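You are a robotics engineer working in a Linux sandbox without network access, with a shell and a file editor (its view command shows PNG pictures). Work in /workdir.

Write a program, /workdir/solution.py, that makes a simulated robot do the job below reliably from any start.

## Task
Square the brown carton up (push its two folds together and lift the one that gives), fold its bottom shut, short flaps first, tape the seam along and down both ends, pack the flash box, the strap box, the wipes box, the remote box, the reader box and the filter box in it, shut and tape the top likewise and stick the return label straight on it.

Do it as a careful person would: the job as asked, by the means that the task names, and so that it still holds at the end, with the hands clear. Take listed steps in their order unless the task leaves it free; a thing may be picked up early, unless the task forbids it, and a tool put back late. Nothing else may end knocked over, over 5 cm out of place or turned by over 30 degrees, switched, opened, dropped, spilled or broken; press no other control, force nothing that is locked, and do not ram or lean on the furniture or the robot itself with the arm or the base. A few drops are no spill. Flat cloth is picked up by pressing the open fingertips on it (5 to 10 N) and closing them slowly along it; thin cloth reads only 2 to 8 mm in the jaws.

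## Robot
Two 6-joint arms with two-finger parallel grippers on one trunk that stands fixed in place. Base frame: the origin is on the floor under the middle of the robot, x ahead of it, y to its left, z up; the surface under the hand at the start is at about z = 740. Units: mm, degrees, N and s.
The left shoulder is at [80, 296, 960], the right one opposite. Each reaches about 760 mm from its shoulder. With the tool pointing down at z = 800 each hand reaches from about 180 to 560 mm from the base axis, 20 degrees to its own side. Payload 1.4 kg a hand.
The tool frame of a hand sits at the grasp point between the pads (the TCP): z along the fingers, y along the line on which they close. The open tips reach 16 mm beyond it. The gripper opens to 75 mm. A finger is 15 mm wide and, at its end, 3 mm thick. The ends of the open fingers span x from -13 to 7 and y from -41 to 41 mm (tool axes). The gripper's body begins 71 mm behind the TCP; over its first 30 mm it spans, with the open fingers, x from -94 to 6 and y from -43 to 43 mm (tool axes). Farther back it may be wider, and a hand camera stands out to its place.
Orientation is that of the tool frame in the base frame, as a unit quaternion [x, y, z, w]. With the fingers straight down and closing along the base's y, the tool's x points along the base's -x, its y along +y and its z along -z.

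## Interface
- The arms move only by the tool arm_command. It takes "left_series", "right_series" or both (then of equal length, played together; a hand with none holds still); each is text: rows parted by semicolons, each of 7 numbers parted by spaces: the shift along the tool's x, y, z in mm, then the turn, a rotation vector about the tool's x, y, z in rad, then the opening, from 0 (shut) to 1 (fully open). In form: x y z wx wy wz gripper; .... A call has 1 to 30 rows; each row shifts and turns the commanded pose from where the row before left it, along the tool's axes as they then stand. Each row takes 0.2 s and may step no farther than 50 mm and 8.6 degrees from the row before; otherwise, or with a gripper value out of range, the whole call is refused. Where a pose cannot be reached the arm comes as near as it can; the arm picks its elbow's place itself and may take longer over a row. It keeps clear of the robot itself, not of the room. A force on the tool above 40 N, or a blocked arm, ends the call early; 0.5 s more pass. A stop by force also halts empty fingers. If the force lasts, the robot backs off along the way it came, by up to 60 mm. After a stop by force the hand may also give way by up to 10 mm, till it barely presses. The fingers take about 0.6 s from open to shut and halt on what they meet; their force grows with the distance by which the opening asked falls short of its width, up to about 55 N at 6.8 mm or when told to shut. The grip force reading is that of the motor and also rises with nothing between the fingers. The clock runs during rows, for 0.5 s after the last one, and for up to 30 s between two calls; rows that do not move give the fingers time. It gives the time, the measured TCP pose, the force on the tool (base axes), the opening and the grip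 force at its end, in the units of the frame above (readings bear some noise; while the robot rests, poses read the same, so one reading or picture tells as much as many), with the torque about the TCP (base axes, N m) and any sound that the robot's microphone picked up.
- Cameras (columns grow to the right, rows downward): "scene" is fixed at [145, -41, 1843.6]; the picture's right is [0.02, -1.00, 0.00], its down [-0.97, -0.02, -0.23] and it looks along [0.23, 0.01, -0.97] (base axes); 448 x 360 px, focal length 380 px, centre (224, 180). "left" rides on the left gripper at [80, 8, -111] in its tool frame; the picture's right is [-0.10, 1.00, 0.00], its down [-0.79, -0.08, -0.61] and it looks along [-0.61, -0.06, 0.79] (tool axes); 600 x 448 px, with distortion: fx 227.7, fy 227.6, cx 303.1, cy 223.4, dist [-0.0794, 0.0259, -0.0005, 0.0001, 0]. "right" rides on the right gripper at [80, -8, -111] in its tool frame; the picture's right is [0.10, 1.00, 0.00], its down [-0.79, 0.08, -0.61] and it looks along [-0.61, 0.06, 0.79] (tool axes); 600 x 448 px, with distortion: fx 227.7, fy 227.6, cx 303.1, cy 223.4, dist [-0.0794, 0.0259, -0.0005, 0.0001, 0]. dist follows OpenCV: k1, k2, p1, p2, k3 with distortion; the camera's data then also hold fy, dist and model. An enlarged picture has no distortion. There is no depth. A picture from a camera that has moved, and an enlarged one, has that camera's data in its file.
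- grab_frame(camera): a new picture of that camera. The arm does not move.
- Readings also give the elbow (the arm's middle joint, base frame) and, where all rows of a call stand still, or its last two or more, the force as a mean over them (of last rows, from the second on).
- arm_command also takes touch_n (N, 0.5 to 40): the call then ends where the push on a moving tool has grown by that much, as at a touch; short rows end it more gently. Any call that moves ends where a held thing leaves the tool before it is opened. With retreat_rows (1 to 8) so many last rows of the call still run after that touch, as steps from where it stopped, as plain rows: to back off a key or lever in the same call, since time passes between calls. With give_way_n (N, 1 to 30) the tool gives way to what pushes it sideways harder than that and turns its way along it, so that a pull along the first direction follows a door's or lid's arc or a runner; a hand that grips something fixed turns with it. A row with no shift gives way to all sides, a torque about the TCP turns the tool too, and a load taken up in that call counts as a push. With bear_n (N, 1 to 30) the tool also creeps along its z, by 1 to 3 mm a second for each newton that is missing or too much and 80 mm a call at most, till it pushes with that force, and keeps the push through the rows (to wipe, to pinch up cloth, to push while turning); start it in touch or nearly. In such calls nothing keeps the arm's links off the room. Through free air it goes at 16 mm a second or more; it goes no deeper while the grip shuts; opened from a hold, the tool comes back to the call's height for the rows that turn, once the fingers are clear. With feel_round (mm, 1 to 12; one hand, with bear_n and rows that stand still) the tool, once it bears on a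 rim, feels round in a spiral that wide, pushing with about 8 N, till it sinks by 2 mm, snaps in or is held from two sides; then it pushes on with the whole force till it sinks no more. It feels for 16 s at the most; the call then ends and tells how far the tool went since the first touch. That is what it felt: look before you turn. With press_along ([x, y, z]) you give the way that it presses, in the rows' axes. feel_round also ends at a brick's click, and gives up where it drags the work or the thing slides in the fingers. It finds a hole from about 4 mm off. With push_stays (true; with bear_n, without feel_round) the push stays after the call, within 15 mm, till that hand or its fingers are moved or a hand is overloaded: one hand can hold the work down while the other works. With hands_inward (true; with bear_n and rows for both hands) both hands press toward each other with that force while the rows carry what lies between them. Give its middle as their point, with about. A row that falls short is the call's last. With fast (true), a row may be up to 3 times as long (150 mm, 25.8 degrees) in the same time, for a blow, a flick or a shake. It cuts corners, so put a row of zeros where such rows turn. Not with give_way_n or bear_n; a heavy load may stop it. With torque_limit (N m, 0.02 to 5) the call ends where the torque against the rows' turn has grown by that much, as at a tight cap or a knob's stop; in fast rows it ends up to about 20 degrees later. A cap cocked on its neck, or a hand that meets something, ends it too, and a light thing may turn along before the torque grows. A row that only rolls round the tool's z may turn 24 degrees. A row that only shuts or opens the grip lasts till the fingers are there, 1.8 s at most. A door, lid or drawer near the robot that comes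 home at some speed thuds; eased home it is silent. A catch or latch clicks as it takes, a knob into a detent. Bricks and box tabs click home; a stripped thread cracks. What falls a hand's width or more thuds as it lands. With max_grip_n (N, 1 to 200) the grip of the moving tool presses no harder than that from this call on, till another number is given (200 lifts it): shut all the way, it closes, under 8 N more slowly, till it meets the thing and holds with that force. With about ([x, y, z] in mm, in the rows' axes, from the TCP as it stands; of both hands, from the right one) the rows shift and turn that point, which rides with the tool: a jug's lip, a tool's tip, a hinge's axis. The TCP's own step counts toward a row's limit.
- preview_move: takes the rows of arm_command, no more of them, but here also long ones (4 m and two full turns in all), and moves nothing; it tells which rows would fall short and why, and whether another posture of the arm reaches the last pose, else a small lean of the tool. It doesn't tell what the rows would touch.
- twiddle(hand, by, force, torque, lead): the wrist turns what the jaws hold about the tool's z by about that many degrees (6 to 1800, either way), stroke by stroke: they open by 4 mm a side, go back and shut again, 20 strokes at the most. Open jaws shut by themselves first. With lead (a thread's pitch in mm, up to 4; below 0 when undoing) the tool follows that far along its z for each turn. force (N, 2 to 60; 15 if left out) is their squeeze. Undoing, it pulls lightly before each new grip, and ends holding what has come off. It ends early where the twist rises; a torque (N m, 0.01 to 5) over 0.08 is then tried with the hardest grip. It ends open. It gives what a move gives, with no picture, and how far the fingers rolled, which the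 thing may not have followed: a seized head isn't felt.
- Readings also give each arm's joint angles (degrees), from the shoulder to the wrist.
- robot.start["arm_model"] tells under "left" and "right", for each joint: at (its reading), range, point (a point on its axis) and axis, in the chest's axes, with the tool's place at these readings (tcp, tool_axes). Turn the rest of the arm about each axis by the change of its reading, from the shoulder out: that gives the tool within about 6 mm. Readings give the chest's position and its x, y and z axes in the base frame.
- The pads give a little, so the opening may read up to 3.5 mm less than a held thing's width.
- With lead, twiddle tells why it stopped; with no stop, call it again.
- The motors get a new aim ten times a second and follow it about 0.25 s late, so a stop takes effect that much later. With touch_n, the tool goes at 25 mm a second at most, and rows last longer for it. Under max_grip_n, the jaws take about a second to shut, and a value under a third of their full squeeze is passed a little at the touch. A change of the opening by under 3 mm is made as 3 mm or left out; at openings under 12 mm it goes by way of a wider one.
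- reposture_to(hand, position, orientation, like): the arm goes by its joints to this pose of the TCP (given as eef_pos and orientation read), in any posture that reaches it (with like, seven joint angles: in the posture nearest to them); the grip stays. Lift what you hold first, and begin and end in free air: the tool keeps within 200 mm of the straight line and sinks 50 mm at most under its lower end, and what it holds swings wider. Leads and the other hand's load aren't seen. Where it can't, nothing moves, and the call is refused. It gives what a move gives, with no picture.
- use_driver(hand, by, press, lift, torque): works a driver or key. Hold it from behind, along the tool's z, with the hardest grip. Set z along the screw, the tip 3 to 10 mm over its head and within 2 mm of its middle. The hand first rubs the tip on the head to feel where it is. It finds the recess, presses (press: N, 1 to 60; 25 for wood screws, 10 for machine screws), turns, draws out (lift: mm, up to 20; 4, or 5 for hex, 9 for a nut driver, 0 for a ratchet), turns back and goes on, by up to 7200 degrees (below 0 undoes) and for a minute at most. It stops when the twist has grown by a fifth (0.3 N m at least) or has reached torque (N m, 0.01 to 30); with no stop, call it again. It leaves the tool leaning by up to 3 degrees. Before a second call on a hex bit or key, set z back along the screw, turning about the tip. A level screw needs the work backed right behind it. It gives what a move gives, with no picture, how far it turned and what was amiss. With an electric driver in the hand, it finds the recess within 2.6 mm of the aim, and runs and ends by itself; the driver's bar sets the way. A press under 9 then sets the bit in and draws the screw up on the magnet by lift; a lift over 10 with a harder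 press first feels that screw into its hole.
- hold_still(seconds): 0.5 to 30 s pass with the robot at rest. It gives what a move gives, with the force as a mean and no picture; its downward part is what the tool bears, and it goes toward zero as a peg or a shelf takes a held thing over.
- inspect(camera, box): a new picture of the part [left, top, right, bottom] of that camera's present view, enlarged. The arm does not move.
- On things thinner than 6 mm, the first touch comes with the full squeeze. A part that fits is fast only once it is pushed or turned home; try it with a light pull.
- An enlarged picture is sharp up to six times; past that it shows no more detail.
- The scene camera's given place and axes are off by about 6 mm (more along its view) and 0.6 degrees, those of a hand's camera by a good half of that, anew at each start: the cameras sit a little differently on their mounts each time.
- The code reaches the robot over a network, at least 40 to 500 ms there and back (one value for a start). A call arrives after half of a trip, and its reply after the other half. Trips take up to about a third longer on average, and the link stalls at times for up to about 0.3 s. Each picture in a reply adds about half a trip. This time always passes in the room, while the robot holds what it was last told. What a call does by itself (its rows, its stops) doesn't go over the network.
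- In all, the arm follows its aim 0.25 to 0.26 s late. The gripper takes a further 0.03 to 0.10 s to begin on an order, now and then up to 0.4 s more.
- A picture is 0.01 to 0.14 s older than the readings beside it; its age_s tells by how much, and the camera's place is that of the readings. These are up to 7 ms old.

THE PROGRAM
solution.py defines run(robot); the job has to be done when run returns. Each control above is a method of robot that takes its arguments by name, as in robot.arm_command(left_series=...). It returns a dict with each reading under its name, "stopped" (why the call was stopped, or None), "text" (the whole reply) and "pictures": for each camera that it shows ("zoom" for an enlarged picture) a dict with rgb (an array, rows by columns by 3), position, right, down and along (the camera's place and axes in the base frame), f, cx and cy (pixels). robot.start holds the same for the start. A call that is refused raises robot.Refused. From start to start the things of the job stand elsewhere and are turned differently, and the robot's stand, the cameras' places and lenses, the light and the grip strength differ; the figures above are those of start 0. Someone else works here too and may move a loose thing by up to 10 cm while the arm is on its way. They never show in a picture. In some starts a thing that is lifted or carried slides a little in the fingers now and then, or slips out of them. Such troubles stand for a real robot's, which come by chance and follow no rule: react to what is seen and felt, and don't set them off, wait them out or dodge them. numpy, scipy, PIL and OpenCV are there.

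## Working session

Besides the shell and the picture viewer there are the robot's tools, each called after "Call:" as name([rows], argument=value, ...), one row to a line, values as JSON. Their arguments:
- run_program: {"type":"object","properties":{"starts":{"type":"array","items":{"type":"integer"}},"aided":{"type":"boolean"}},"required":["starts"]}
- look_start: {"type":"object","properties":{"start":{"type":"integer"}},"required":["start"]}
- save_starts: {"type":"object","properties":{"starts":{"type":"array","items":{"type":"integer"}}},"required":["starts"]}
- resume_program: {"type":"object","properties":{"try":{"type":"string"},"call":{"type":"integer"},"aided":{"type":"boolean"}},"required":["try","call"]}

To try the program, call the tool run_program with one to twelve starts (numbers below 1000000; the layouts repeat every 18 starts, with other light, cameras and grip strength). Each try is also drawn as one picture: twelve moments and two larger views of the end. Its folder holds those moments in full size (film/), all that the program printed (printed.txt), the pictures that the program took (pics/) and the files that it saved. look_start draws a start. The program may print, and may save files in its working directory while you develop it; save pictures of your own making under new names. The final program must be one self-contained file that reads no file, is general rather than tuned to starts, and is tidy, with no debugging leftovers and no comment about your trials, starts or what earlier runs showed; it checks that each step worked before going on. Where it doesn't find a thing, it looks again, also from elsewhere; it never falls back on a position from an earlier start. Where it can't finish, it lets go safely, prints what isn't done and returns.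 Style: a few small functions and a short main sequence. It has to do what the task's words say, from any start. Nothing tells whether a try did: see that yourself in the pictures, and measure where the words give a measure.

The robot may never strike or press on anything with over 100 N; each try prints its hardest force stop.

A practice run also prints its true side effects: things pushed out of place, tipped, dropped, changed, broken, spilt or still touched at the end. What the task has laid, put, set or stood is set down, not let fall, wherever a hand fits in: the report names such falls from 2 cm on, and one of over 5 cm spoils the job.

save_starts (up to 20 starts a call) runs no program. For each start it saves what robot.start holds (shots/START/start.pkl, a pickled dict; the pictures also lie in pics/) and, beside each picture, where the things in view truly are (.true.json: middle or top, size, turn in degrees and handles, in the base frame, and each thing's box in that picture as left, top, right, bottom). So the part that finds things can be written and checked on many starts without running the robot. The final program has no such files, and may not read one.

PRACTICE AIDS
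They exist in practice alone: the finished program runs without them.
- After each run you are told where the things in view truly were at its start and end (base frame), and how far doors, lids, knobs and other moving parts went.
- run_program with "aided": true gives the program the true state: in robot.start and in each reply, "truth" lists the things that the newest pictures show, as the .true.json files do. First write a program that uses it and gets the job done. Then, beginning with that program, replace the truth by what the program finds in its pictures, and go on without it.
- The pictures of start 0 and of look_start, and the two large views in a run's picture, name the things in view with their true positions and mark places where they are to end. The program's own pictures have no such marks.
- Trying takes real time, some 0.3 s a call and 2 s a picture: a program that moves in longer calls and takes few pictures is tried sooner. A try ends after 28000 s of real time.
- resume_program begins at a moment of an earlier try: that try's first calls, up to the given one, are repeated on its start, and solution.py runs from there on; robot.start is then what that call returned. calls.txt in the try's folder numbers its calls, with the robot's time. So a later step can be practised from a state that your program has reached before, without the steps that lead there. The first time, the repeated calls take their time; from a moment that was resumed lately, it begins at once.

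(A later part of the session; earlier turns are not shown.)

View /workdir/pics/m.png

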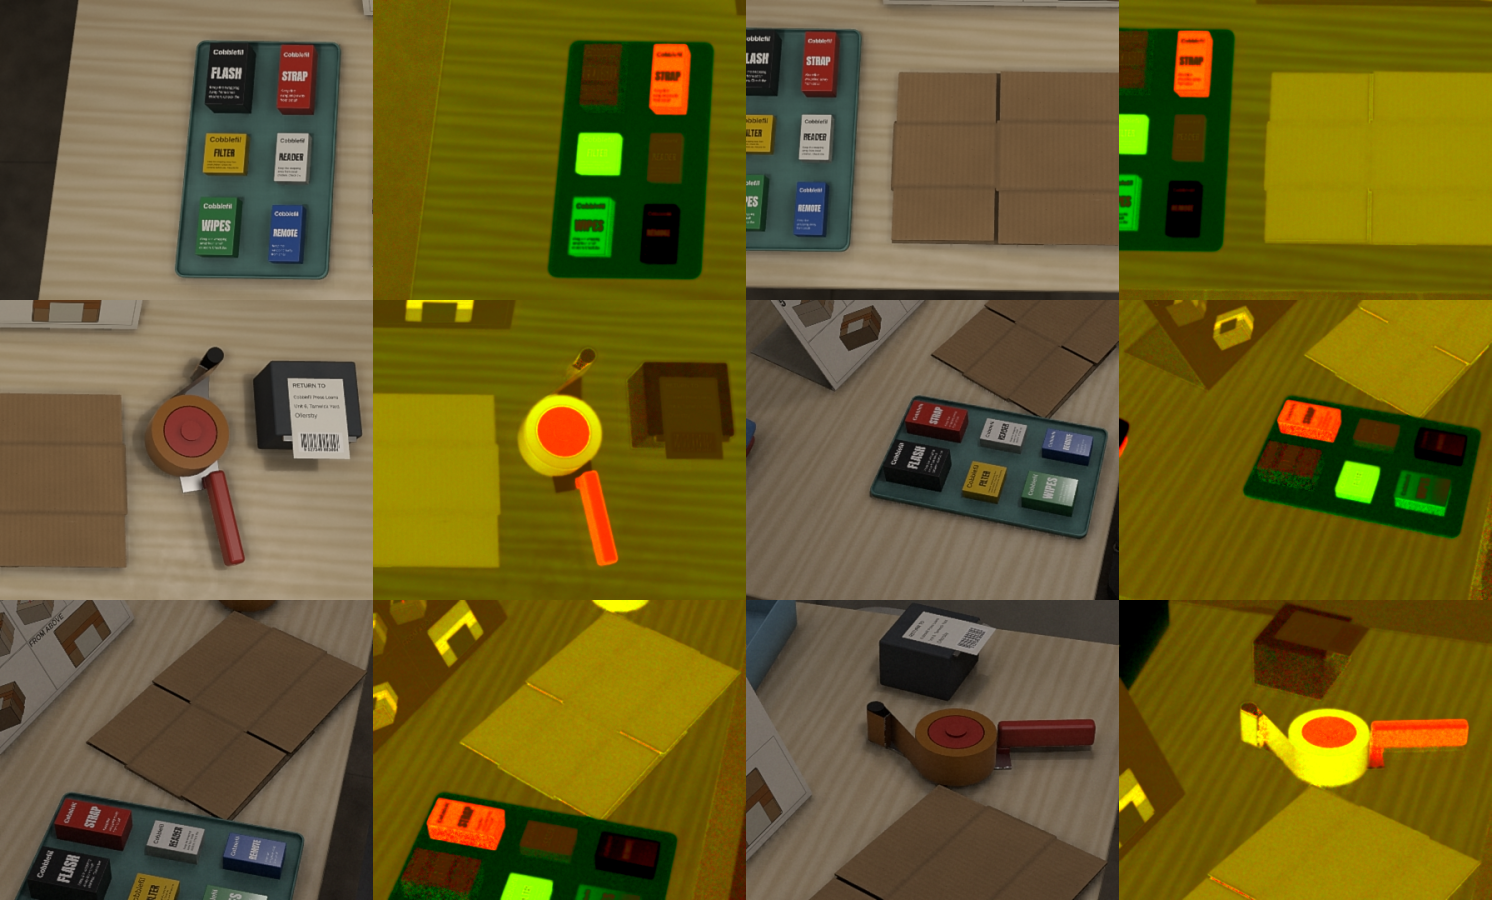

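```bash
cd /workdir; ls . src dev tools; cat src/1_arm.py src/2_rig.py src/3_see.py
```

```text
.:
dev
pics
runs
shots
solution.py
src
start0
tools

dev:
M7.pkl
M7b.pkl
X7.pkl
__pycache__
ba0.py
ba1.py
ba2.py
ba3.py
cal0.pkl
cal1.pkl
cal11.pkl
cal2.pkl
cal3.pkl
calib.py
chk.py
chk2.py
col.py
dry.py
exp.py
exp_old.py
hooks.py
kin.py
lay.py
lib.py
look.py
okq.pkl
pick_poses.py
scan.py
scan2.py
scan3.py
scan4.py
scan5.py
sol.py
steps.py
t.py

src:
1_arm.py
2_rig.py
3_see.py

tools:
build
fe
l
mont.py
pm.py
s
"""Sets up a flat carton, tapes its bottom, packs six boxes, tapes its top and labels it.

Lengths are in mm, angles in degrees and forces in N. All places are in the calibrated base frame.
"""
import itertools
import re
from collections import namedtuple

import cv2
import numpy as np
from scipy.optimize import least_squares
from scipy.spatial.transform import Rotation


class Failed(Exception):
    """A step could not be done."""


# ---------------------------------------------------------------- geometry

X, Y, Z = np.eye(3)
ZERO = np.zeros(3)
DOWN = np.diag([-1., 1., -1.])
TABLE = 740
RANDOM = np.random.default_rng(0)


def vec(*values):
    return np.array(values, float)


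def norm(v):
    return np.linalg.norm(v, axis=-1)


def sin(deg):
    return np.sin(np.radians(deg))


def cos(deg):
    return np.cos(np.radians(deg))


def atan2(y, x):
    return np.degrees(np.arctan2(y, x))


def wrap(deg, period=360):
    return (deg + period / 2) % period - period / 2


def rot(axis, deg):
    """Rotation matrices about a unit axis, for one angle or an array of them."""
    cross = np.array([[0, -axis[2], axis[1]], [axis[2], 0, -axis[0]], [-axis[1], axis[0], 0]])
    deg = np.asarray(deg, float)[..., None, None]
    return np.eye(3) + sin(deg) * cross + (1 - cos(deg)) * (cross @ cross)


def rotvec(R):
    return Rotation.from_matrix(R).as_rotvec(degrees=True)


def turned(v):
    return Rotation.from_rotvec(v, degrees=True).as_matrix()


def lean(left=0, ahead=0, yaw=0):
    """Tool pointing down, its top leaning to the left and its tip ahead, all turned by yaw."""
    return rot(Z, yaw) @ rot(X, -left) @ rot(Y, -ahead) @ DOWN


def corners(low, high):
    return np.array(list(itertools.product(*zip(low, high))), float)


class Place(namedtuple('Place', 'x y yaw')):
    """A frame that lies level; heights in it are those of the base frame."""

    @property
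    def R(self):
        return rot(Z, self.yaw)

    def at(self, *local):
        return self.world(vec(*local))

    def world(self, points):
        return points @ self.R.T + vec(self.x, self.y, 0)

    def local(self, points):
        return (points - vec(self.x, self.y, 0)) @ self.R

    def moved(self, x=0, y=0, yaw=0):
        return Place(*self.at(x, y, 0)[:2], self.yaw + yaw)

    def facing(self, yaw, period=180):
        """The same place, described with the one of its equivalent turns that is nearest to yaw."""
        return self._replace(yaw=yaw + wrap(self.yaw - yaw, period))


class Block(namedtuple('Block', 'place low high')):
    """An upright box between two corners, which are given in a place's frame."""

    def distance(self, points):
        local = self.place.local(points)
        out = np.maximum(vec(*self.low) - local, local - vec(*self.high))
        return norm(np.maximum(out, 0)) + np.minimum(out.max(-1), 0)

    def corners(self):
        return self.place.world(corners(self.low, self.high))


# ---------------------------------------------------------------- arm model

LEFT, RIGHT = HANDS = 'left', 'right'
SIDE = {LEFT: 1, RIGHT: -1}
AXES = np.array([Z, Y, Y, Y, X, Z])
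LINKS = np.array([(20, 0, 0), (0, 0, 264), (-60, 0, 245), (0, 0, 73.9), (0, 0, 0), (43.9, 0, 166.4)])
LOWER, UPPER = vec(-140, -88, 20, -88, -88, -118), vec(140, 118, 168, 88, 88, 118)
SERVO_GIVE = np.degrees(1 / vec(80, 80, 80, 10, 10, 10))  # degrees per N m, shown by the readings
GEAR_GIVE = vec(0, .035, 0, .3, .3, 0)  # degrees per N m, hidden from the readings
WEIGHTS = [(1, 13.7, (0, 0, 132)), (2, 9.8, (-30, 0, 122)), (3, 4.4, (0, 0, 37)), (4, 3.9, (0, 0, 38)),
           (5, 6.9, (0, 0, 95))]  # joint, weight and where it acts in that joint's frame
LINK_BALLS = [(1, (0, 0, 130, 45)), (2, (0, 0, 0, 55)), (2, (-55, 0, 70, 42)), (2, (-60, 0, 150, 42)),
              (3, (0, 0, 0, 42)), (4, (0, 0, 0, 35)), (3, (-55, 0, 74, 38))]
HAND_BALLS = np.array([(-20, 20, -80, 28), (-20, -20, -80, 28), (-70, 20, -85, 28), (-70, -20, -85, 28),
                       (-44, 0, -120, 32), (87, 0, -125, 20), (50, 0, -125, 12), (15, 0, -125, 12)], float)
FINGER_BALLS = np.array([(-3, 1, 8, 9), (-12, 4, -14, 16), (-20, 8, -45, 22), (-62, 8, -50, 24)], float)
TIP = vec(-2, 0, 17)
ORIGIN = Place(0, 0, 0)
TRUNK = [Block(ORIGIN, (-300, -420, 0), (150, 420, 890)), Block(ORIGIN, (-150, -70, 0), (30, 70, 2000))]


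def shoulder(hand):
    return vec(60, 300 * SIDE[hand], 960)


def chain(hand, q):
    """Origin and axes of each joint's frame, and last of the tool."""
    p, R, frames = shoulder(hand) + np.zeros(np.shape(q)[:-1] + (3,)), np.eye(3), []
    for axis, link, angle in zip(AXES, LINKS, np.moveaxis(q, -1, 0)):
        R = R @ rot(axis, angle)
        frames.append((p, R))
        p = p + R @ link
    return frames + [(p, R)]


def forward(hand, q):
    return chain(hand, q)[-1]


def inverse(hand, p, R):
    """Joint angles for a tool pose; out of reach, the elbow's angle falls below its limit."""
    wrist = p - R @ LINKS[5] - shoulder(hand)
    swing = atan2(wrist[..., 1], wrist[..., 0])
    M = rot(Z, -swing) @ R
    pitch = wrap(atan2(M[..., 0, 2], M[..., 2, 2]) - 120) + 120
    tilt = -np.degrees(np.arcsin(np.clip(M[..., 1, 2], -1, 1)))
    M = rot(X, -tilt) @ rot(Y, -pitch) @ M
    out, up = norm(wrist[..., :2]) - 20 - 73.9 * sin(pitch), wrist[..., 2] - 73.9 * cos(pitch)
    upper, fore = norm(LINKS[1:3])
    stretch = (out ** 2 + up ** 2 - upper ** 2 - fore ** 2) / (2 * upper * fore)
    bend = np.degrees(np.arccos(np.clip(stretch, -1, 1))) - 100 * np.maximum(stretch - 1, 0)
    lift = atan2(out, up) - atan2(fore * sin(bend), upper + fore * cos(bend))
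    bend = bend + atan2(60, 245)
    return np.stack([swing, lift, bend, pitch - lift - bend, tilt, atan2(M[..., 1, 0], M[..., 0, 0])], -1)


def slack(q):
    """Degrees that are left before the first joint limit."""
    return np.minimum(q - LOWER, UPPER - q).min(-1)


def torques(frames, point, force, last=5):
    """Joint torques (N m) from a force at a point of the link behind the joint last."""
    return np.stack([(R @ axis * np.cross(point - p, force)).sum(-1) * (joint <= last)
                     for joint, (axis, (p, R)) in enumerate(zip(AXES, frames))], -1) / 1000


def sag(hand, q):
    frames = chain(hand, q)
    return GEAR_GIVE * sum(torques(frames, frames[joint][0] + frames[joint][1] @ vec(*at), -weight * Z, joint)
                           for joint, weight, at in WEIGHTS)


def balls(hand, q, opening, held=()):
    """Middles and radii of balls that cover an arm and what it holds."""
    frames = chain(hand, q)
    finger = FINGER_BALLS + vec(0, opening / 2, 0, 0)
    parts = LINK_BALLS + [(6, ball) for ball in (*HAND_BALLS, *finger, *(finger * vec(1, -1, 1, 1)), *held)]
    middles = [frames[joint][0] + frames[joint][1] @ vec(*ball[:3]) for joint, ball in parts]
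    return np.stack(middles, -2), vec(*(ball[3] for _, ball in parts))


class Way(namedtuple('Way', 'p R grip force at', defaults=(0, ZERO, TIP))):
    """Puts the tool's point at on p, with the axes R, the jaws grip mm apart, pushing with force."""

    @property
    def tcp(self):
        return self.p - self.R @ self.at

    def joints(self, hand):
        return inverse(hand, self.tcp, self.R)

    def but(self, shift=ZERO, **changes):
        return self._replace(p=self.p + shift, **changes)

    def toward(self, end, count):
        """Evenly spaced ways from this one to end."""
        p, turn = self.tcp + self.R @ end.at, rotvec(self.R.T @ end.R)
        return [Way(p + u * (end.p - p), self.R @ turned(u * turn), end.grip,
                    self.force + u * (end.force - self.force), end.at) for u in np.arange(1, count + 1) / count]


def joint_way(hand, q, grip=0):
    return Way(*forward(hand, q), grip, ZERO, ZERO)


Load = namedtuple('Load', 'weight middle balls', defaults=(0, ZERO, ()))  # in the tool's frame


# ---------------------------------------------------------------- moving

RESTS = [vec(swing, -8, 110, 72, 0, 0) for swing in (20, 60, 105)]


class Arm:
    """One arm: its calibration, its last readings and what it was last told."""

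    def __init__(self, hand, reply):
        self.hand, self.offsets, self.mount, self.load = hand, np.zeros(6), np.zeros(6), Load()
        self.read(reply)
        self.mounted = Lens.of(reply['pictures'][hand]).carried(self.reading, (ZERO, np.eye(3)))
        self.aim, self.sent = Way(ZERO, DOWN, self.width), None
        self.adopt()

    def read(self, reply):
        hand, side = self.hand, SIDE[self.hand]
        swing, lift, _, bend, pitch, tilt, roll = reply[hand + '_joint angles']
        self.q = vec(-side * swing, lift, bend, pitch, -side * (tilt - 90), -side * roll)
        self.reading = vec(*reply[hand + '_eef_pos']), Rotation.from_quat(reply[hand + '_orientation']).as_matrix()
        self.force, self.width = vec(*reply[hand + '_wrist_force']), reply[hand + '_gripper_width']

    def adopt(self):
        """Takes the measured pose as the commanded one, as the robot does after a stop."""
        self.sent, self.aim = self.reading, Way(*self.pose(), self.aim.grip, ZERO, ZERO)

    def burden(self, q, force=ZERO, at=TIP):
        frames = chain(self.hand, q)
        p, R = frames[-1]
        return torques(frames, p + R @ self.load.middle, -self.load.weight * Z) - torques(frames, p + R @ at, force)

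    def joints(self):
        return self.q + self.offsets + sag(self.hand, self.q) + GEAR_GIVE * self.burden(self.q)

    def pose(self):
        return forward(self.hand, self.joints())

    def point(self, at=TIP):
        p, R = self.pose()
        return p + R @ at

    def command(self, way):
        """The pose to ask for so that the soft arm takes up a way and pushes as it says."""
        q = way.joints(self.hand)
        q = q - self.offsets - sag(self.hand, q) - (SERVO_GIVE + GEAR_GIVE) * self.burden(q, way.force, way.at)
        return forward(self.hand, np.clip(q, LOWER + 1, UPPER - 1))

    def balls(self, q=None, grip=None):
        return balls(self.hand, self.joints() if q is None else q, self.width if grip is None else grip,
                     self.load.balls)


def row_text(start, end, grip):
    (p0, R0), (p1, R1) = start, end
    return ' '.join('%.5f' % v for v in (*(R0.T @ (p1 - p0)), *np.radians(rotvec(R0.T @ R1)), min(grip / 75, 1)))


def rows_between(start, end, step, turn):
    return int(max(norm(end[0] - start[0]) / step, norm(rotvec(start[1].T @ end[1])) / turn)) + 1


class Rig:
    """The robot with its calibration, and the obstacles that it knows of."""

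    def __init__(self, robot):
        self.robot, self.heard = robot, []
        self.arms = {hand: Arm(hand, robot.start) for hand in HANDS}
        self.left, self.right = self.arms.values()
        self.scene, self.scene_error = Lens.of(robot.start['pictures']['scene']), np.zeros(6)
        self.blocks = {'unknown': Block(ORIGIN, (0, -900, 0), (900, 900, 825)),
                       'back': Block(ORIGIN, (575, -900, 0), (1500, 900, 1100))}

    def call(self, name, **arguments):
        reply = getattr(self.robot, name)(**arguments)
        for arm in self.arms.values():
            arm.read(reply)
        self.heard += re.findall(r'\w+', reply.get('heard', ''))
        return reply

    def wait(self, seconds=.5):
        self.call('hold_still', seconds=seconds)

    def move(self, step=15, turn=7, left=(), right=(), **options):
        """Leads one hand or both through their ways, in step. Gives the reason if they were stopped."""
        paths = {arm: ways for arm, ways in ((self.left, left), (self.right, right)) if ways}
        rows, last = [], [(arm.aim, arm.sent) for arm in paths]
        for ends in zip(*paths.values()):
            count = max(max(rows_between((a.tcp, a.R), (b.tcp, b.R), step, turn), int(norm(b.force - a.force) / 3) + 1)
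                        for (a, _), b in zip(last, ends))
            for ways in zip(*(a.toward(b, count) for (a, _), b in zip(last, ends))):
                poses = [arm.command(way) for arm, way in zip(paths, ways)]
                parts = max(rows_between(sent, pose, 48, 8.4) for (_, sent), pose in zip(last, poses))
                steps = [Way(*sent, at=ZERO).toward(Way(*pose, at=ZERO), parts) for (_, sent), pose in zip(last, poses)]
                rows += [[(way, part[:2]) for way, part in zip(ways, row)] for row in zip(*steps)]
                last = rows[-1]
        for first in range(0, len(rows), 30):
            stopped = self.play(dict(zip(paths, zip(*rows[first:first + 30]))), options)
            if stopped:
                return stopped
        return None

    def play(self, rows, options):
        poses = {arm: [arm.sent] + [pose for _, pose in rows[arm]] for arm in rows}
        series = {arm.hand + '_series': ';'.join(row_text(before, pose, way.grip)
                                                 for before, (way, pose) in zip(poses[arm], rows[arm])) for arm in rows}
        reply = self.call('arm_command', **series, **options)
        stopped = reply['stopped']
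        for arm in self.arms.values():
            if arm in rows:
                arm.aim, arm.sent = rows[arm][-1]
            if stopped or any(key.startswith(arm.hand + ' hand out of reach') for key in reply):
                arm.adopt()
            row = arm in rows and stopped and "row's line" in stopped and re.search(r'in row (\d+)', stopped)
            if row:
                (start, _), (end, R) = poses[arm][int(row[1]) - 1:int(row[1]) + 1]
                line = end - start
                arm.sent = start + line * ((arm.reading[0] - start) @ line) / max(line @ line, 1e-6), R
        return stopped

    def go(self, hand, *ways, **options):
        return self.move(**{hand: ways}, **options)

    def clearance(self, hand, q, grip, ignore=()):
        """Least distance from an arm in the postures q to the obstacles and the other arm."""
        middles, radii = self.arms[hand].balls(q, grip)
        blocks = TRUNK + [block for name, block in self.blocks.items() if name not in ignore]
        gaps = [block.distance(middles) - radii for block in blocks]
        for name, other in self.arms.items():
            if name != hand and name not in ignore:
                gaps += [norm(middles - middle) - radii - radius for middle, radius in zip(*other.balls())]
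        return np.min(gaps, (0, -1))

    def route(self, hand, start, end, grip):
        """Postures that lead from start to end with room to spare, by as short a way as is found."""
        def judged(stops):
            u = np.linspace(0, 1, 14)[:, None]
            q = (stops[:, :-1, None] * (1 - u) + stops[:, 1:, None] * u).reshape(len(stops), -1, 6)
            away = np.minimum(abs(q - start).max(-1) + rooms[0], abs(q - end).max(-1) + rooms[1])
            lack = np.maximum(np.minimum(away - 3, 25) - self.clearance(hand, q, grip), 0).max(-1)
            cost = norm(np.diff(stops, axis=1) * vec(1, 1, 1, .6, .6, .4)).sum(-1) + 12 * lack
            return stops[cost.argmin()], lack[cost.argmin()]

        rooms = self.clearance(hand, np.array([start, end]), grip)
        best, lack = judged(np.linspace(start, end, 4)[None])
        for spread in (12, 25, 12, 40, 20, 8, 50, 25, 12, 6):
            if lack < 2:
                break
            stops = np.repeat(best[None], 80, 0)
            stops[1:, 1:3] += spread * (RANDOM.normal(size=(79, 1, 6)) + RANDOM.normal(size=(79, 2, 6))) / 1.4
            stops[:, 1:3] = np.clip(stops[:, 1:3], LOWER + 5, UPPER - 5)
            best, lack = judged(stops)
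        if lack > 20:
            raise Failed(f'there is no free way for the {hand} arm')
        return best

    def travel(self, hand, way):
        """Takes a hand through free air to a way, round what is known to stand there."""
        arm = self.arms[hand]
        start, end = (np.clip(w.joints(hand), LOWER, UPPER) for w in (arm.aim, way))
        stops = self.route(hand, start, end, max(arm.width, way.grip))
        postures = [q for a, b in zip(stops, stops[1:]) for q in np.linspace(a, b, int(abs(b - a).max() / 6) + 2)[1:]]
        stopped = self.go(hand, *(joint_way(hand, q, way.grip) for q in postures[:-1]), way, step=48, turn=8.4)
        if stopped:
            raise Failed(f'the {hand} arm was stopped on its way')

    def rest(self, hand, level=0):
        """Draws an empty arm back, the farther the higher the level, and pins down its commanded pose."""
        arm, way = self.arms[hand], joint_way(hand, RESTS[level] * vec(SIDE[hand], 1, 1, 1, 1, 1))
        if norm(arm.aim.tcp - way.tcp) > 1:
            self.travel(hand, way)

    def picture(self, points, camera='scene'):
        """An enlarged picture of the room round these points, and the lens that took it."""
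        arm = self.arms.get(camera)
        if arm:
            self.wait()
        lens = arm.mounted.carried((ZERO, np.eye(3)), arm.pose()) if arm else self.scene.nudged(self.scene_error)
        pixels = np.clip(lens.project(points), 0, lens.size)
        half = lens.size / 2 * np.clip((np.ptp(pixels, axis=0) / lens.size).max(), 1 / 7, 1)
        middle = np.clip((pixels.min(0) + pixels.max(0)) / 2, half, lens.size - half)
        shot = self.robot.inspect(camera=camera, box=[int(v) for v in (*(middle - half), *(middle + half))])
        picture = shot['pictures']['zoom']
        lens = Lens.of(picture)
        if arm:
            lens = lens.carried(arm.reading, (ZERO, np.eye(3))).nudged(arm.mount)
        return picture['rgb'], lens.carried((ZERO, np.eye(3)), arm.pose()) if arm else lens.nudged(self.scene_error)


# ---------------------------------------------------------------- seeing

class Lens(namedtuple('Lens', 'position axes f centre size')):
    """A pinhole camera; the columns of axes are the picture's right, its down and the line of sight."""

    @staticmethod
    def of(picture):
        axes = np.column_stack([picture['right'], picture['down'], picture['along']])
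        return Lens(vec(*picture['position']), Rotation.from_matrix(axes).as_matrix(), picture['f'],
                    vec(picture['cx'], picture['cy']), vec(*picture['rgb'].shape[1::-1]))

    def project(self, points):
        local = (points - self.position) @ self.axes
        return self.centre + self.f * local[..., :2] / np.maximum(local[..., 2:], 20)

    def lift(self, pixels, height):
        """The points at a height that are seen at these pixels."""
        flat = (np.asarray(pixels) - self.centre) / self.f
        rays = flat @ self.axes[:, :2].T + self.axes[:, 2]
        return self.position + rays * (height - self.position[2]) / rays[..., 2:]

    def carried(self, old, new):
        """The lens after what it rides on has gone from one pose to another."""
        turn = new[1] @ old[1].T
        return self._replace(position=new[0] + turn @ (self.position - old[0]), axes=turn @ self.axes)

    def nudged(self, error):
        return self._replace(position=self.position + error[:3], axes=turned(error[3:]) @ self.axes)


def hidden(eye, points, middles, radii):
    """Tells for each point whether one of the balls lies between it and the eye."""
    rays = points - eye
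    far = norm(rays)[..., None]
    along = np.clip((rays / far) @ (middles - eye).T, 0, far)
    return (norm(eye + along[..., None] * (rays / far)[..., None, :] - middles) < radii).any(-1)
```

```bash
cd /workdir; cat dev/hooks.py dev/exp.py dev/dry.py tools/build tools/l solution.py
```

```text
"""development aids: logs, saved pictures, truth"""
import pickle,sys,glob,os,time,traceback,numpy as np,cv2
import sol
from sol import *
np.set_printoptions(precision=1,suppress=True,linewidth=250)
class G: n=0; t=0; truth={}; f=None; rig=None; cpu=0
def log(*a):
    if G.f is None: G.f=open('log.txt','w')
    print(' '.join(str(x) for x in a).replace('[ ','[').replace('  ',' ').replace('  ',' '),file=G.f,flush=True)
class Spy:
    def __init__(s,robot): s.robot=robot; s.start=robot.start; s.Refused=robot.Refused; s.note(robot.start)
    def note(s,r):
        G.t=r.get('t',G.t); G.last=r
        for t in r.get('truth',[]): G.truth[t['name']]=dict(t,n=G.n)
    def __getattr__(s,name):
        def f(**k):
            G.n+=1; r=getattr(s.robot,name)(**k); s.note(r); return r
        return f
def where():
    return '/'.join([f.name for f in traceback.extract_stack() if f.filename.endswith(('sol.py','exp.py')) and f.name not in('run','play','move','go','picture','attempt','<lambda>')][-3:])
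def state(rig,arms,extra=''):
    r=G.last; more={k:v for k,v in r.items() if not k.startswith(('left','right','chest','stop')) and k not in('t','text','pictures','truth')}
    more.update({k:v for k,v in r.items() if 'out of reach' in k})
    for a in arms:
        at=a.aim.at if a.aim.at.any() else TIP; p=a.point(at)
        log(f'#{G.n} t={G.t} {where()} {a.hand[0]} p{p} e{p-a.aim.tcp-a.aim.R@at} F{a.force} w{a.width} q{a.q.round().astype(int)}',(r.get('stopped') or '')[:70],more or '',extra); more=''
_play=Rig.play
def play(s,rows,options):
    for a in rows:
        m=min(slack(w.joints(a.hand)) for w,_ in rows[a])
        if m<0: log('LIMIT',where(),a.hand,round(m),min((w.joints(a.hand) for w,_ in rows[a]),key=slack))
    r=_play(s,rows,options); state(s,rows); return r
Rig.play=play
_pic=Rig.picture
def picture(s,points,camera='scene'):
    rgb,lens=_pic(s,points,camera); raw=Lens.of(G.last['pictures']['zoom'])
    pickle.dump(dict(png=cv2.imencode('.png',rgb)[1],lens=tuple(lens),raw=tuple(raw),cam=camera,where=where(),truth=dict(G.truth),n=G.n,
        arms={h:dict(q=a.q,joints=a.joints(),width=a.width,reading=a.reading,held=a.load.balls,force=a.force) for h,a in s.arms.items()}),open(f'p{G.n:03d}_{camera}.pkl','wb'))
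    return rgb,lens
Rig.picture=picture
def load(f):
    d=pickle.load(open(f,'rb')); d['rgb']=cv2.imdecode(d.pop('png'),1); d['lens']=Lens(*d['lens']); d['raw']=Lens(*d['raw']); return d
def shots(run,start=None,cam='*'):
    fs=glob.glob(f'/workdir/runs/{run:03d}_start{"*" if start is None else start}/p[0-9]*_{cam}.pkl')
    return sorted((load(f) for f in fs),key=lambda d:d['n'])
def montage(ims,cols=4,h=300,out='m',names=None):
    ims=[cv2.resize(i,(int(i.shape[1]*h/i.shape[0]),h),interpolation=cv2.INTER_AREA if i.shape[0]>h else cv2.INTER_CUBIC) for i in ims]; w=max(i.shape[1] for i in ims)
    m=np.zeros((h*((len(ims)+cols-1)//cols),w*min(cols,len(ims)),3),'uint8')
    for k,i in enumerate(ims):
        m[k//cols*h:k//cols*h+h,k%cols*w:k%cols*w+i.shape[1]]=i
        if names: cv2.putText(m,str(names[k]),(k%cols*w+2,k//cols*h+12),0,.4,(0,255,255))
    cv2.imwrite(f'/workdir/pics/{out}.png',m[...,::-1])
from hooks import *
def run(robot):
    rig=Rig(robot)
    for h in HANDS: rig.rest(h,2)
    rig.picture(corners((0,-1500,740),(1200,1500,740)))
    for x,y in((450,400),(430,60),(470,-330)): rig.picture(corners((x-200,y-260,740),(x+200,y+260,740)))
    T=G.truth; pl=lambda n,d=90: Place(*T[n]['centre'][:2],T[n]['yaw']+d)
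    things=[Block(pl('loan tray'),(-165,-100,0),(165,100,790)),Block(pl('brown carton'),(-127,-260,0),(127,110,755))]
    if 'red tape gun' in T: things.append(Block(pl('red tape gun',0),(-155,-65,0),(155,65,800)))
    if 'label feeder' in T: things.append(Block(pl('label feeder'),(-90,-75,0),(65,75,816)))
    edge=T['carton leaflet']['centre'][0]-495 if 'carton leaflet' in T else 380; touches=[]
    rig.picture(corners((edge+300,-450,740),(edge+600,350,1000)))
    for h in HANDS:
        s=SIDE[h]; arm=rig.arms[h]
        q=RANDOM.uniform((-70,-20,40,-70,-70,-110),(70,70,150,80,70,110),(30000,6)); p,R=forward(h,q); eye=rig.scene.position
        ok=(p[:,0]>280)&(p[:,0]<560)&(s*p[:,1]>-150)&(s*p[:,1]<520)&(p[:,2]>850)&(p[:,2]<1000)&(R[:,2,2]<-.2)&(abs((R[:,:,2]*(p-eye)).sum(1))<.8*norm(p-eye))
        q=q[ok]; q=q[rig.clearance(h,q,75)>12]; good=[]
        for k in q:
            m,r=arm.balls(k,75); p,R=forward(h,k); tips=p+vec((0,40,16),(0,-40,16),(0,40,-10),(0,-40,-10))@R.T
            bg=rig.scene.lift(rig.scene.project(tips),740); u=rig.scene.project(tips)
            if hidden(eye,tips,m[:15],r[:15]+12).any() or bg[:,0].min()<edge+20 or min(b.distance(bg).min() for b in things[:1]+things[2:])<20 or (u<15).any() or (u>rig.scene.size-15).any(): continue
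            good.append(k)
            if len(good)==14: break
        log(h,len(q),len(good))
        while good:
            k=good.pop(int(np.argmin([norm(g-arm.q) for g in good]))); rig.travel(h,joint_way(h,k,75)); rig.wait()
            rig.picture(arm.point()+corners((-55,)*3,(55,)*3)); rig.picture(corners((-2000,-2000,0),(2000,2000,700)),h)
        keep=rig.blocks; spots=[]
        P=RANDOM.uniform((edge+25,-450,740),(580,450,740),(600,3)); P=P[(s*P[:,1]>-100)&(np.min([b.distance(P) for b in things],0)>28)]
        rig.blocks=dict(enumerate(things),table=Block(ORIGIN,(edge,-900,0),(1200,900,740)),back=Block(ORIGIN,(edge+370,-900,0),(1500,900,1100)))
        W=[Way(p,lean(0,a,atan2(p[1]-300*s,p[0]-60))) for p in P for a in(0,20)]
        W=[w for w in W if slack(w.joints(h))>8 and slack(w.but(Z*90).joints(h))>5 and rig.clearance(h,w.but(Z*5).joints(h),0,['table'])>12]
        for _ in range(4):
            w=max(W,key=lambda w:min([norm(w.p-o) for o in spots]+[999])+w.p[0]*.01); spots.append(w.p)
            rig.travel(h,w.but(Z*90)); rig.go(h,w.but(Z*30)); rig.go(h,w.but(-Z*25),touch_n=4); touches.append((h,arm.q,arm.force)); rig.go(h,w.but(Z*90))
        rig.blocks=keep; rig.rest(h,2)
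    pickle.dump(touches,open('touches.pk','wb'))
"""dry.py start: plays exp.run on ideal arms"""
import sys,os,json; from hooks import *
n=int(sys.argv[1]); st=pickle.load(open(f'/workdir/shots/{n}/start.pkl','rb'))
T=[t for f in glob.glob(f'/workdir/shots/{n}/pics/*.true.json') for t in json.load(open(f))['things']]
class Fake:
    Refused=ValueError
    def __init__(s):
        s.start=dict(st,truth=T); s.p={h:Arm(h,st).reading for h in HANDS}; s.g={h:75 for h in HANDS}; s.t=0
    def read(s):
        r=dict(t=round(s.t,1),stopped=None)
        for h,(p,R) in s.p.items():
            q=inverse(h,p,R); k=SIDE[h]; r.update({h+'_eef_pos':list(p),h+'_orientation':Rotation.from_matrix(R).as_quat(),h+'_joint angles':[-k*q[0],q[1],0,q[2],q[3],90-k*q[4],-k*q[5]],h+'_wrist_force':[0,0,0.],h+'_gripper_width':s.g[h],h+'_grip_force':0})
        return r
    def arm_command(s,**k):
        for h in s.p:
            for row in k.get(h+'_series','').split(';'):
                if not row: continue
                v=vec(*row.split()); p,R=s.p[h]; s.p[h]=(p+R@v[:3],R@Rotation.from_rotvec(v[3:6]).as_matrix()); s.g[h]=75*v[6]; s.t+=.2
                assert norm(v[:3])<=50 and np.degrees(norm(v[3:6]))<=8.6,('LONG ROW',h,v)
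        return s.read()
    def hold_still(s,**k): return s.read()
    def inspect(s,camera,**k): return dict(pictures={'zoom':st['pictures'][camera]})
os.makedirs('/tmp/dry',exist_ok=True); os.chdir('/tmp/dry')
import exp
try: exp.run(Spy(Fake()))
finally: os.system("grep -vE '^#' log.txt; grep '^#' log.txt | tail -1")
#!/bin/bash
cd /workdir; cat src/[0-9]*.py > dev/sol.py
#!/bin/bash
d=$(ls -d /workdir/runs/* | tail -1); echo $d; cat $d/log.txt | sed 's/  */ /g; s/\[ /[/g; s/ \]/]/g' | cut -c1-${W:-260} | tail -${1:-100}
import sys, traceback; sys.path.insert(0,'/workdir/dev')
import hooks, exp
def run(robot):
    try: exp.run(hooks.Spy(robot))
    except Exception: hooks.log(traceback.format_exc()[-900:])
```

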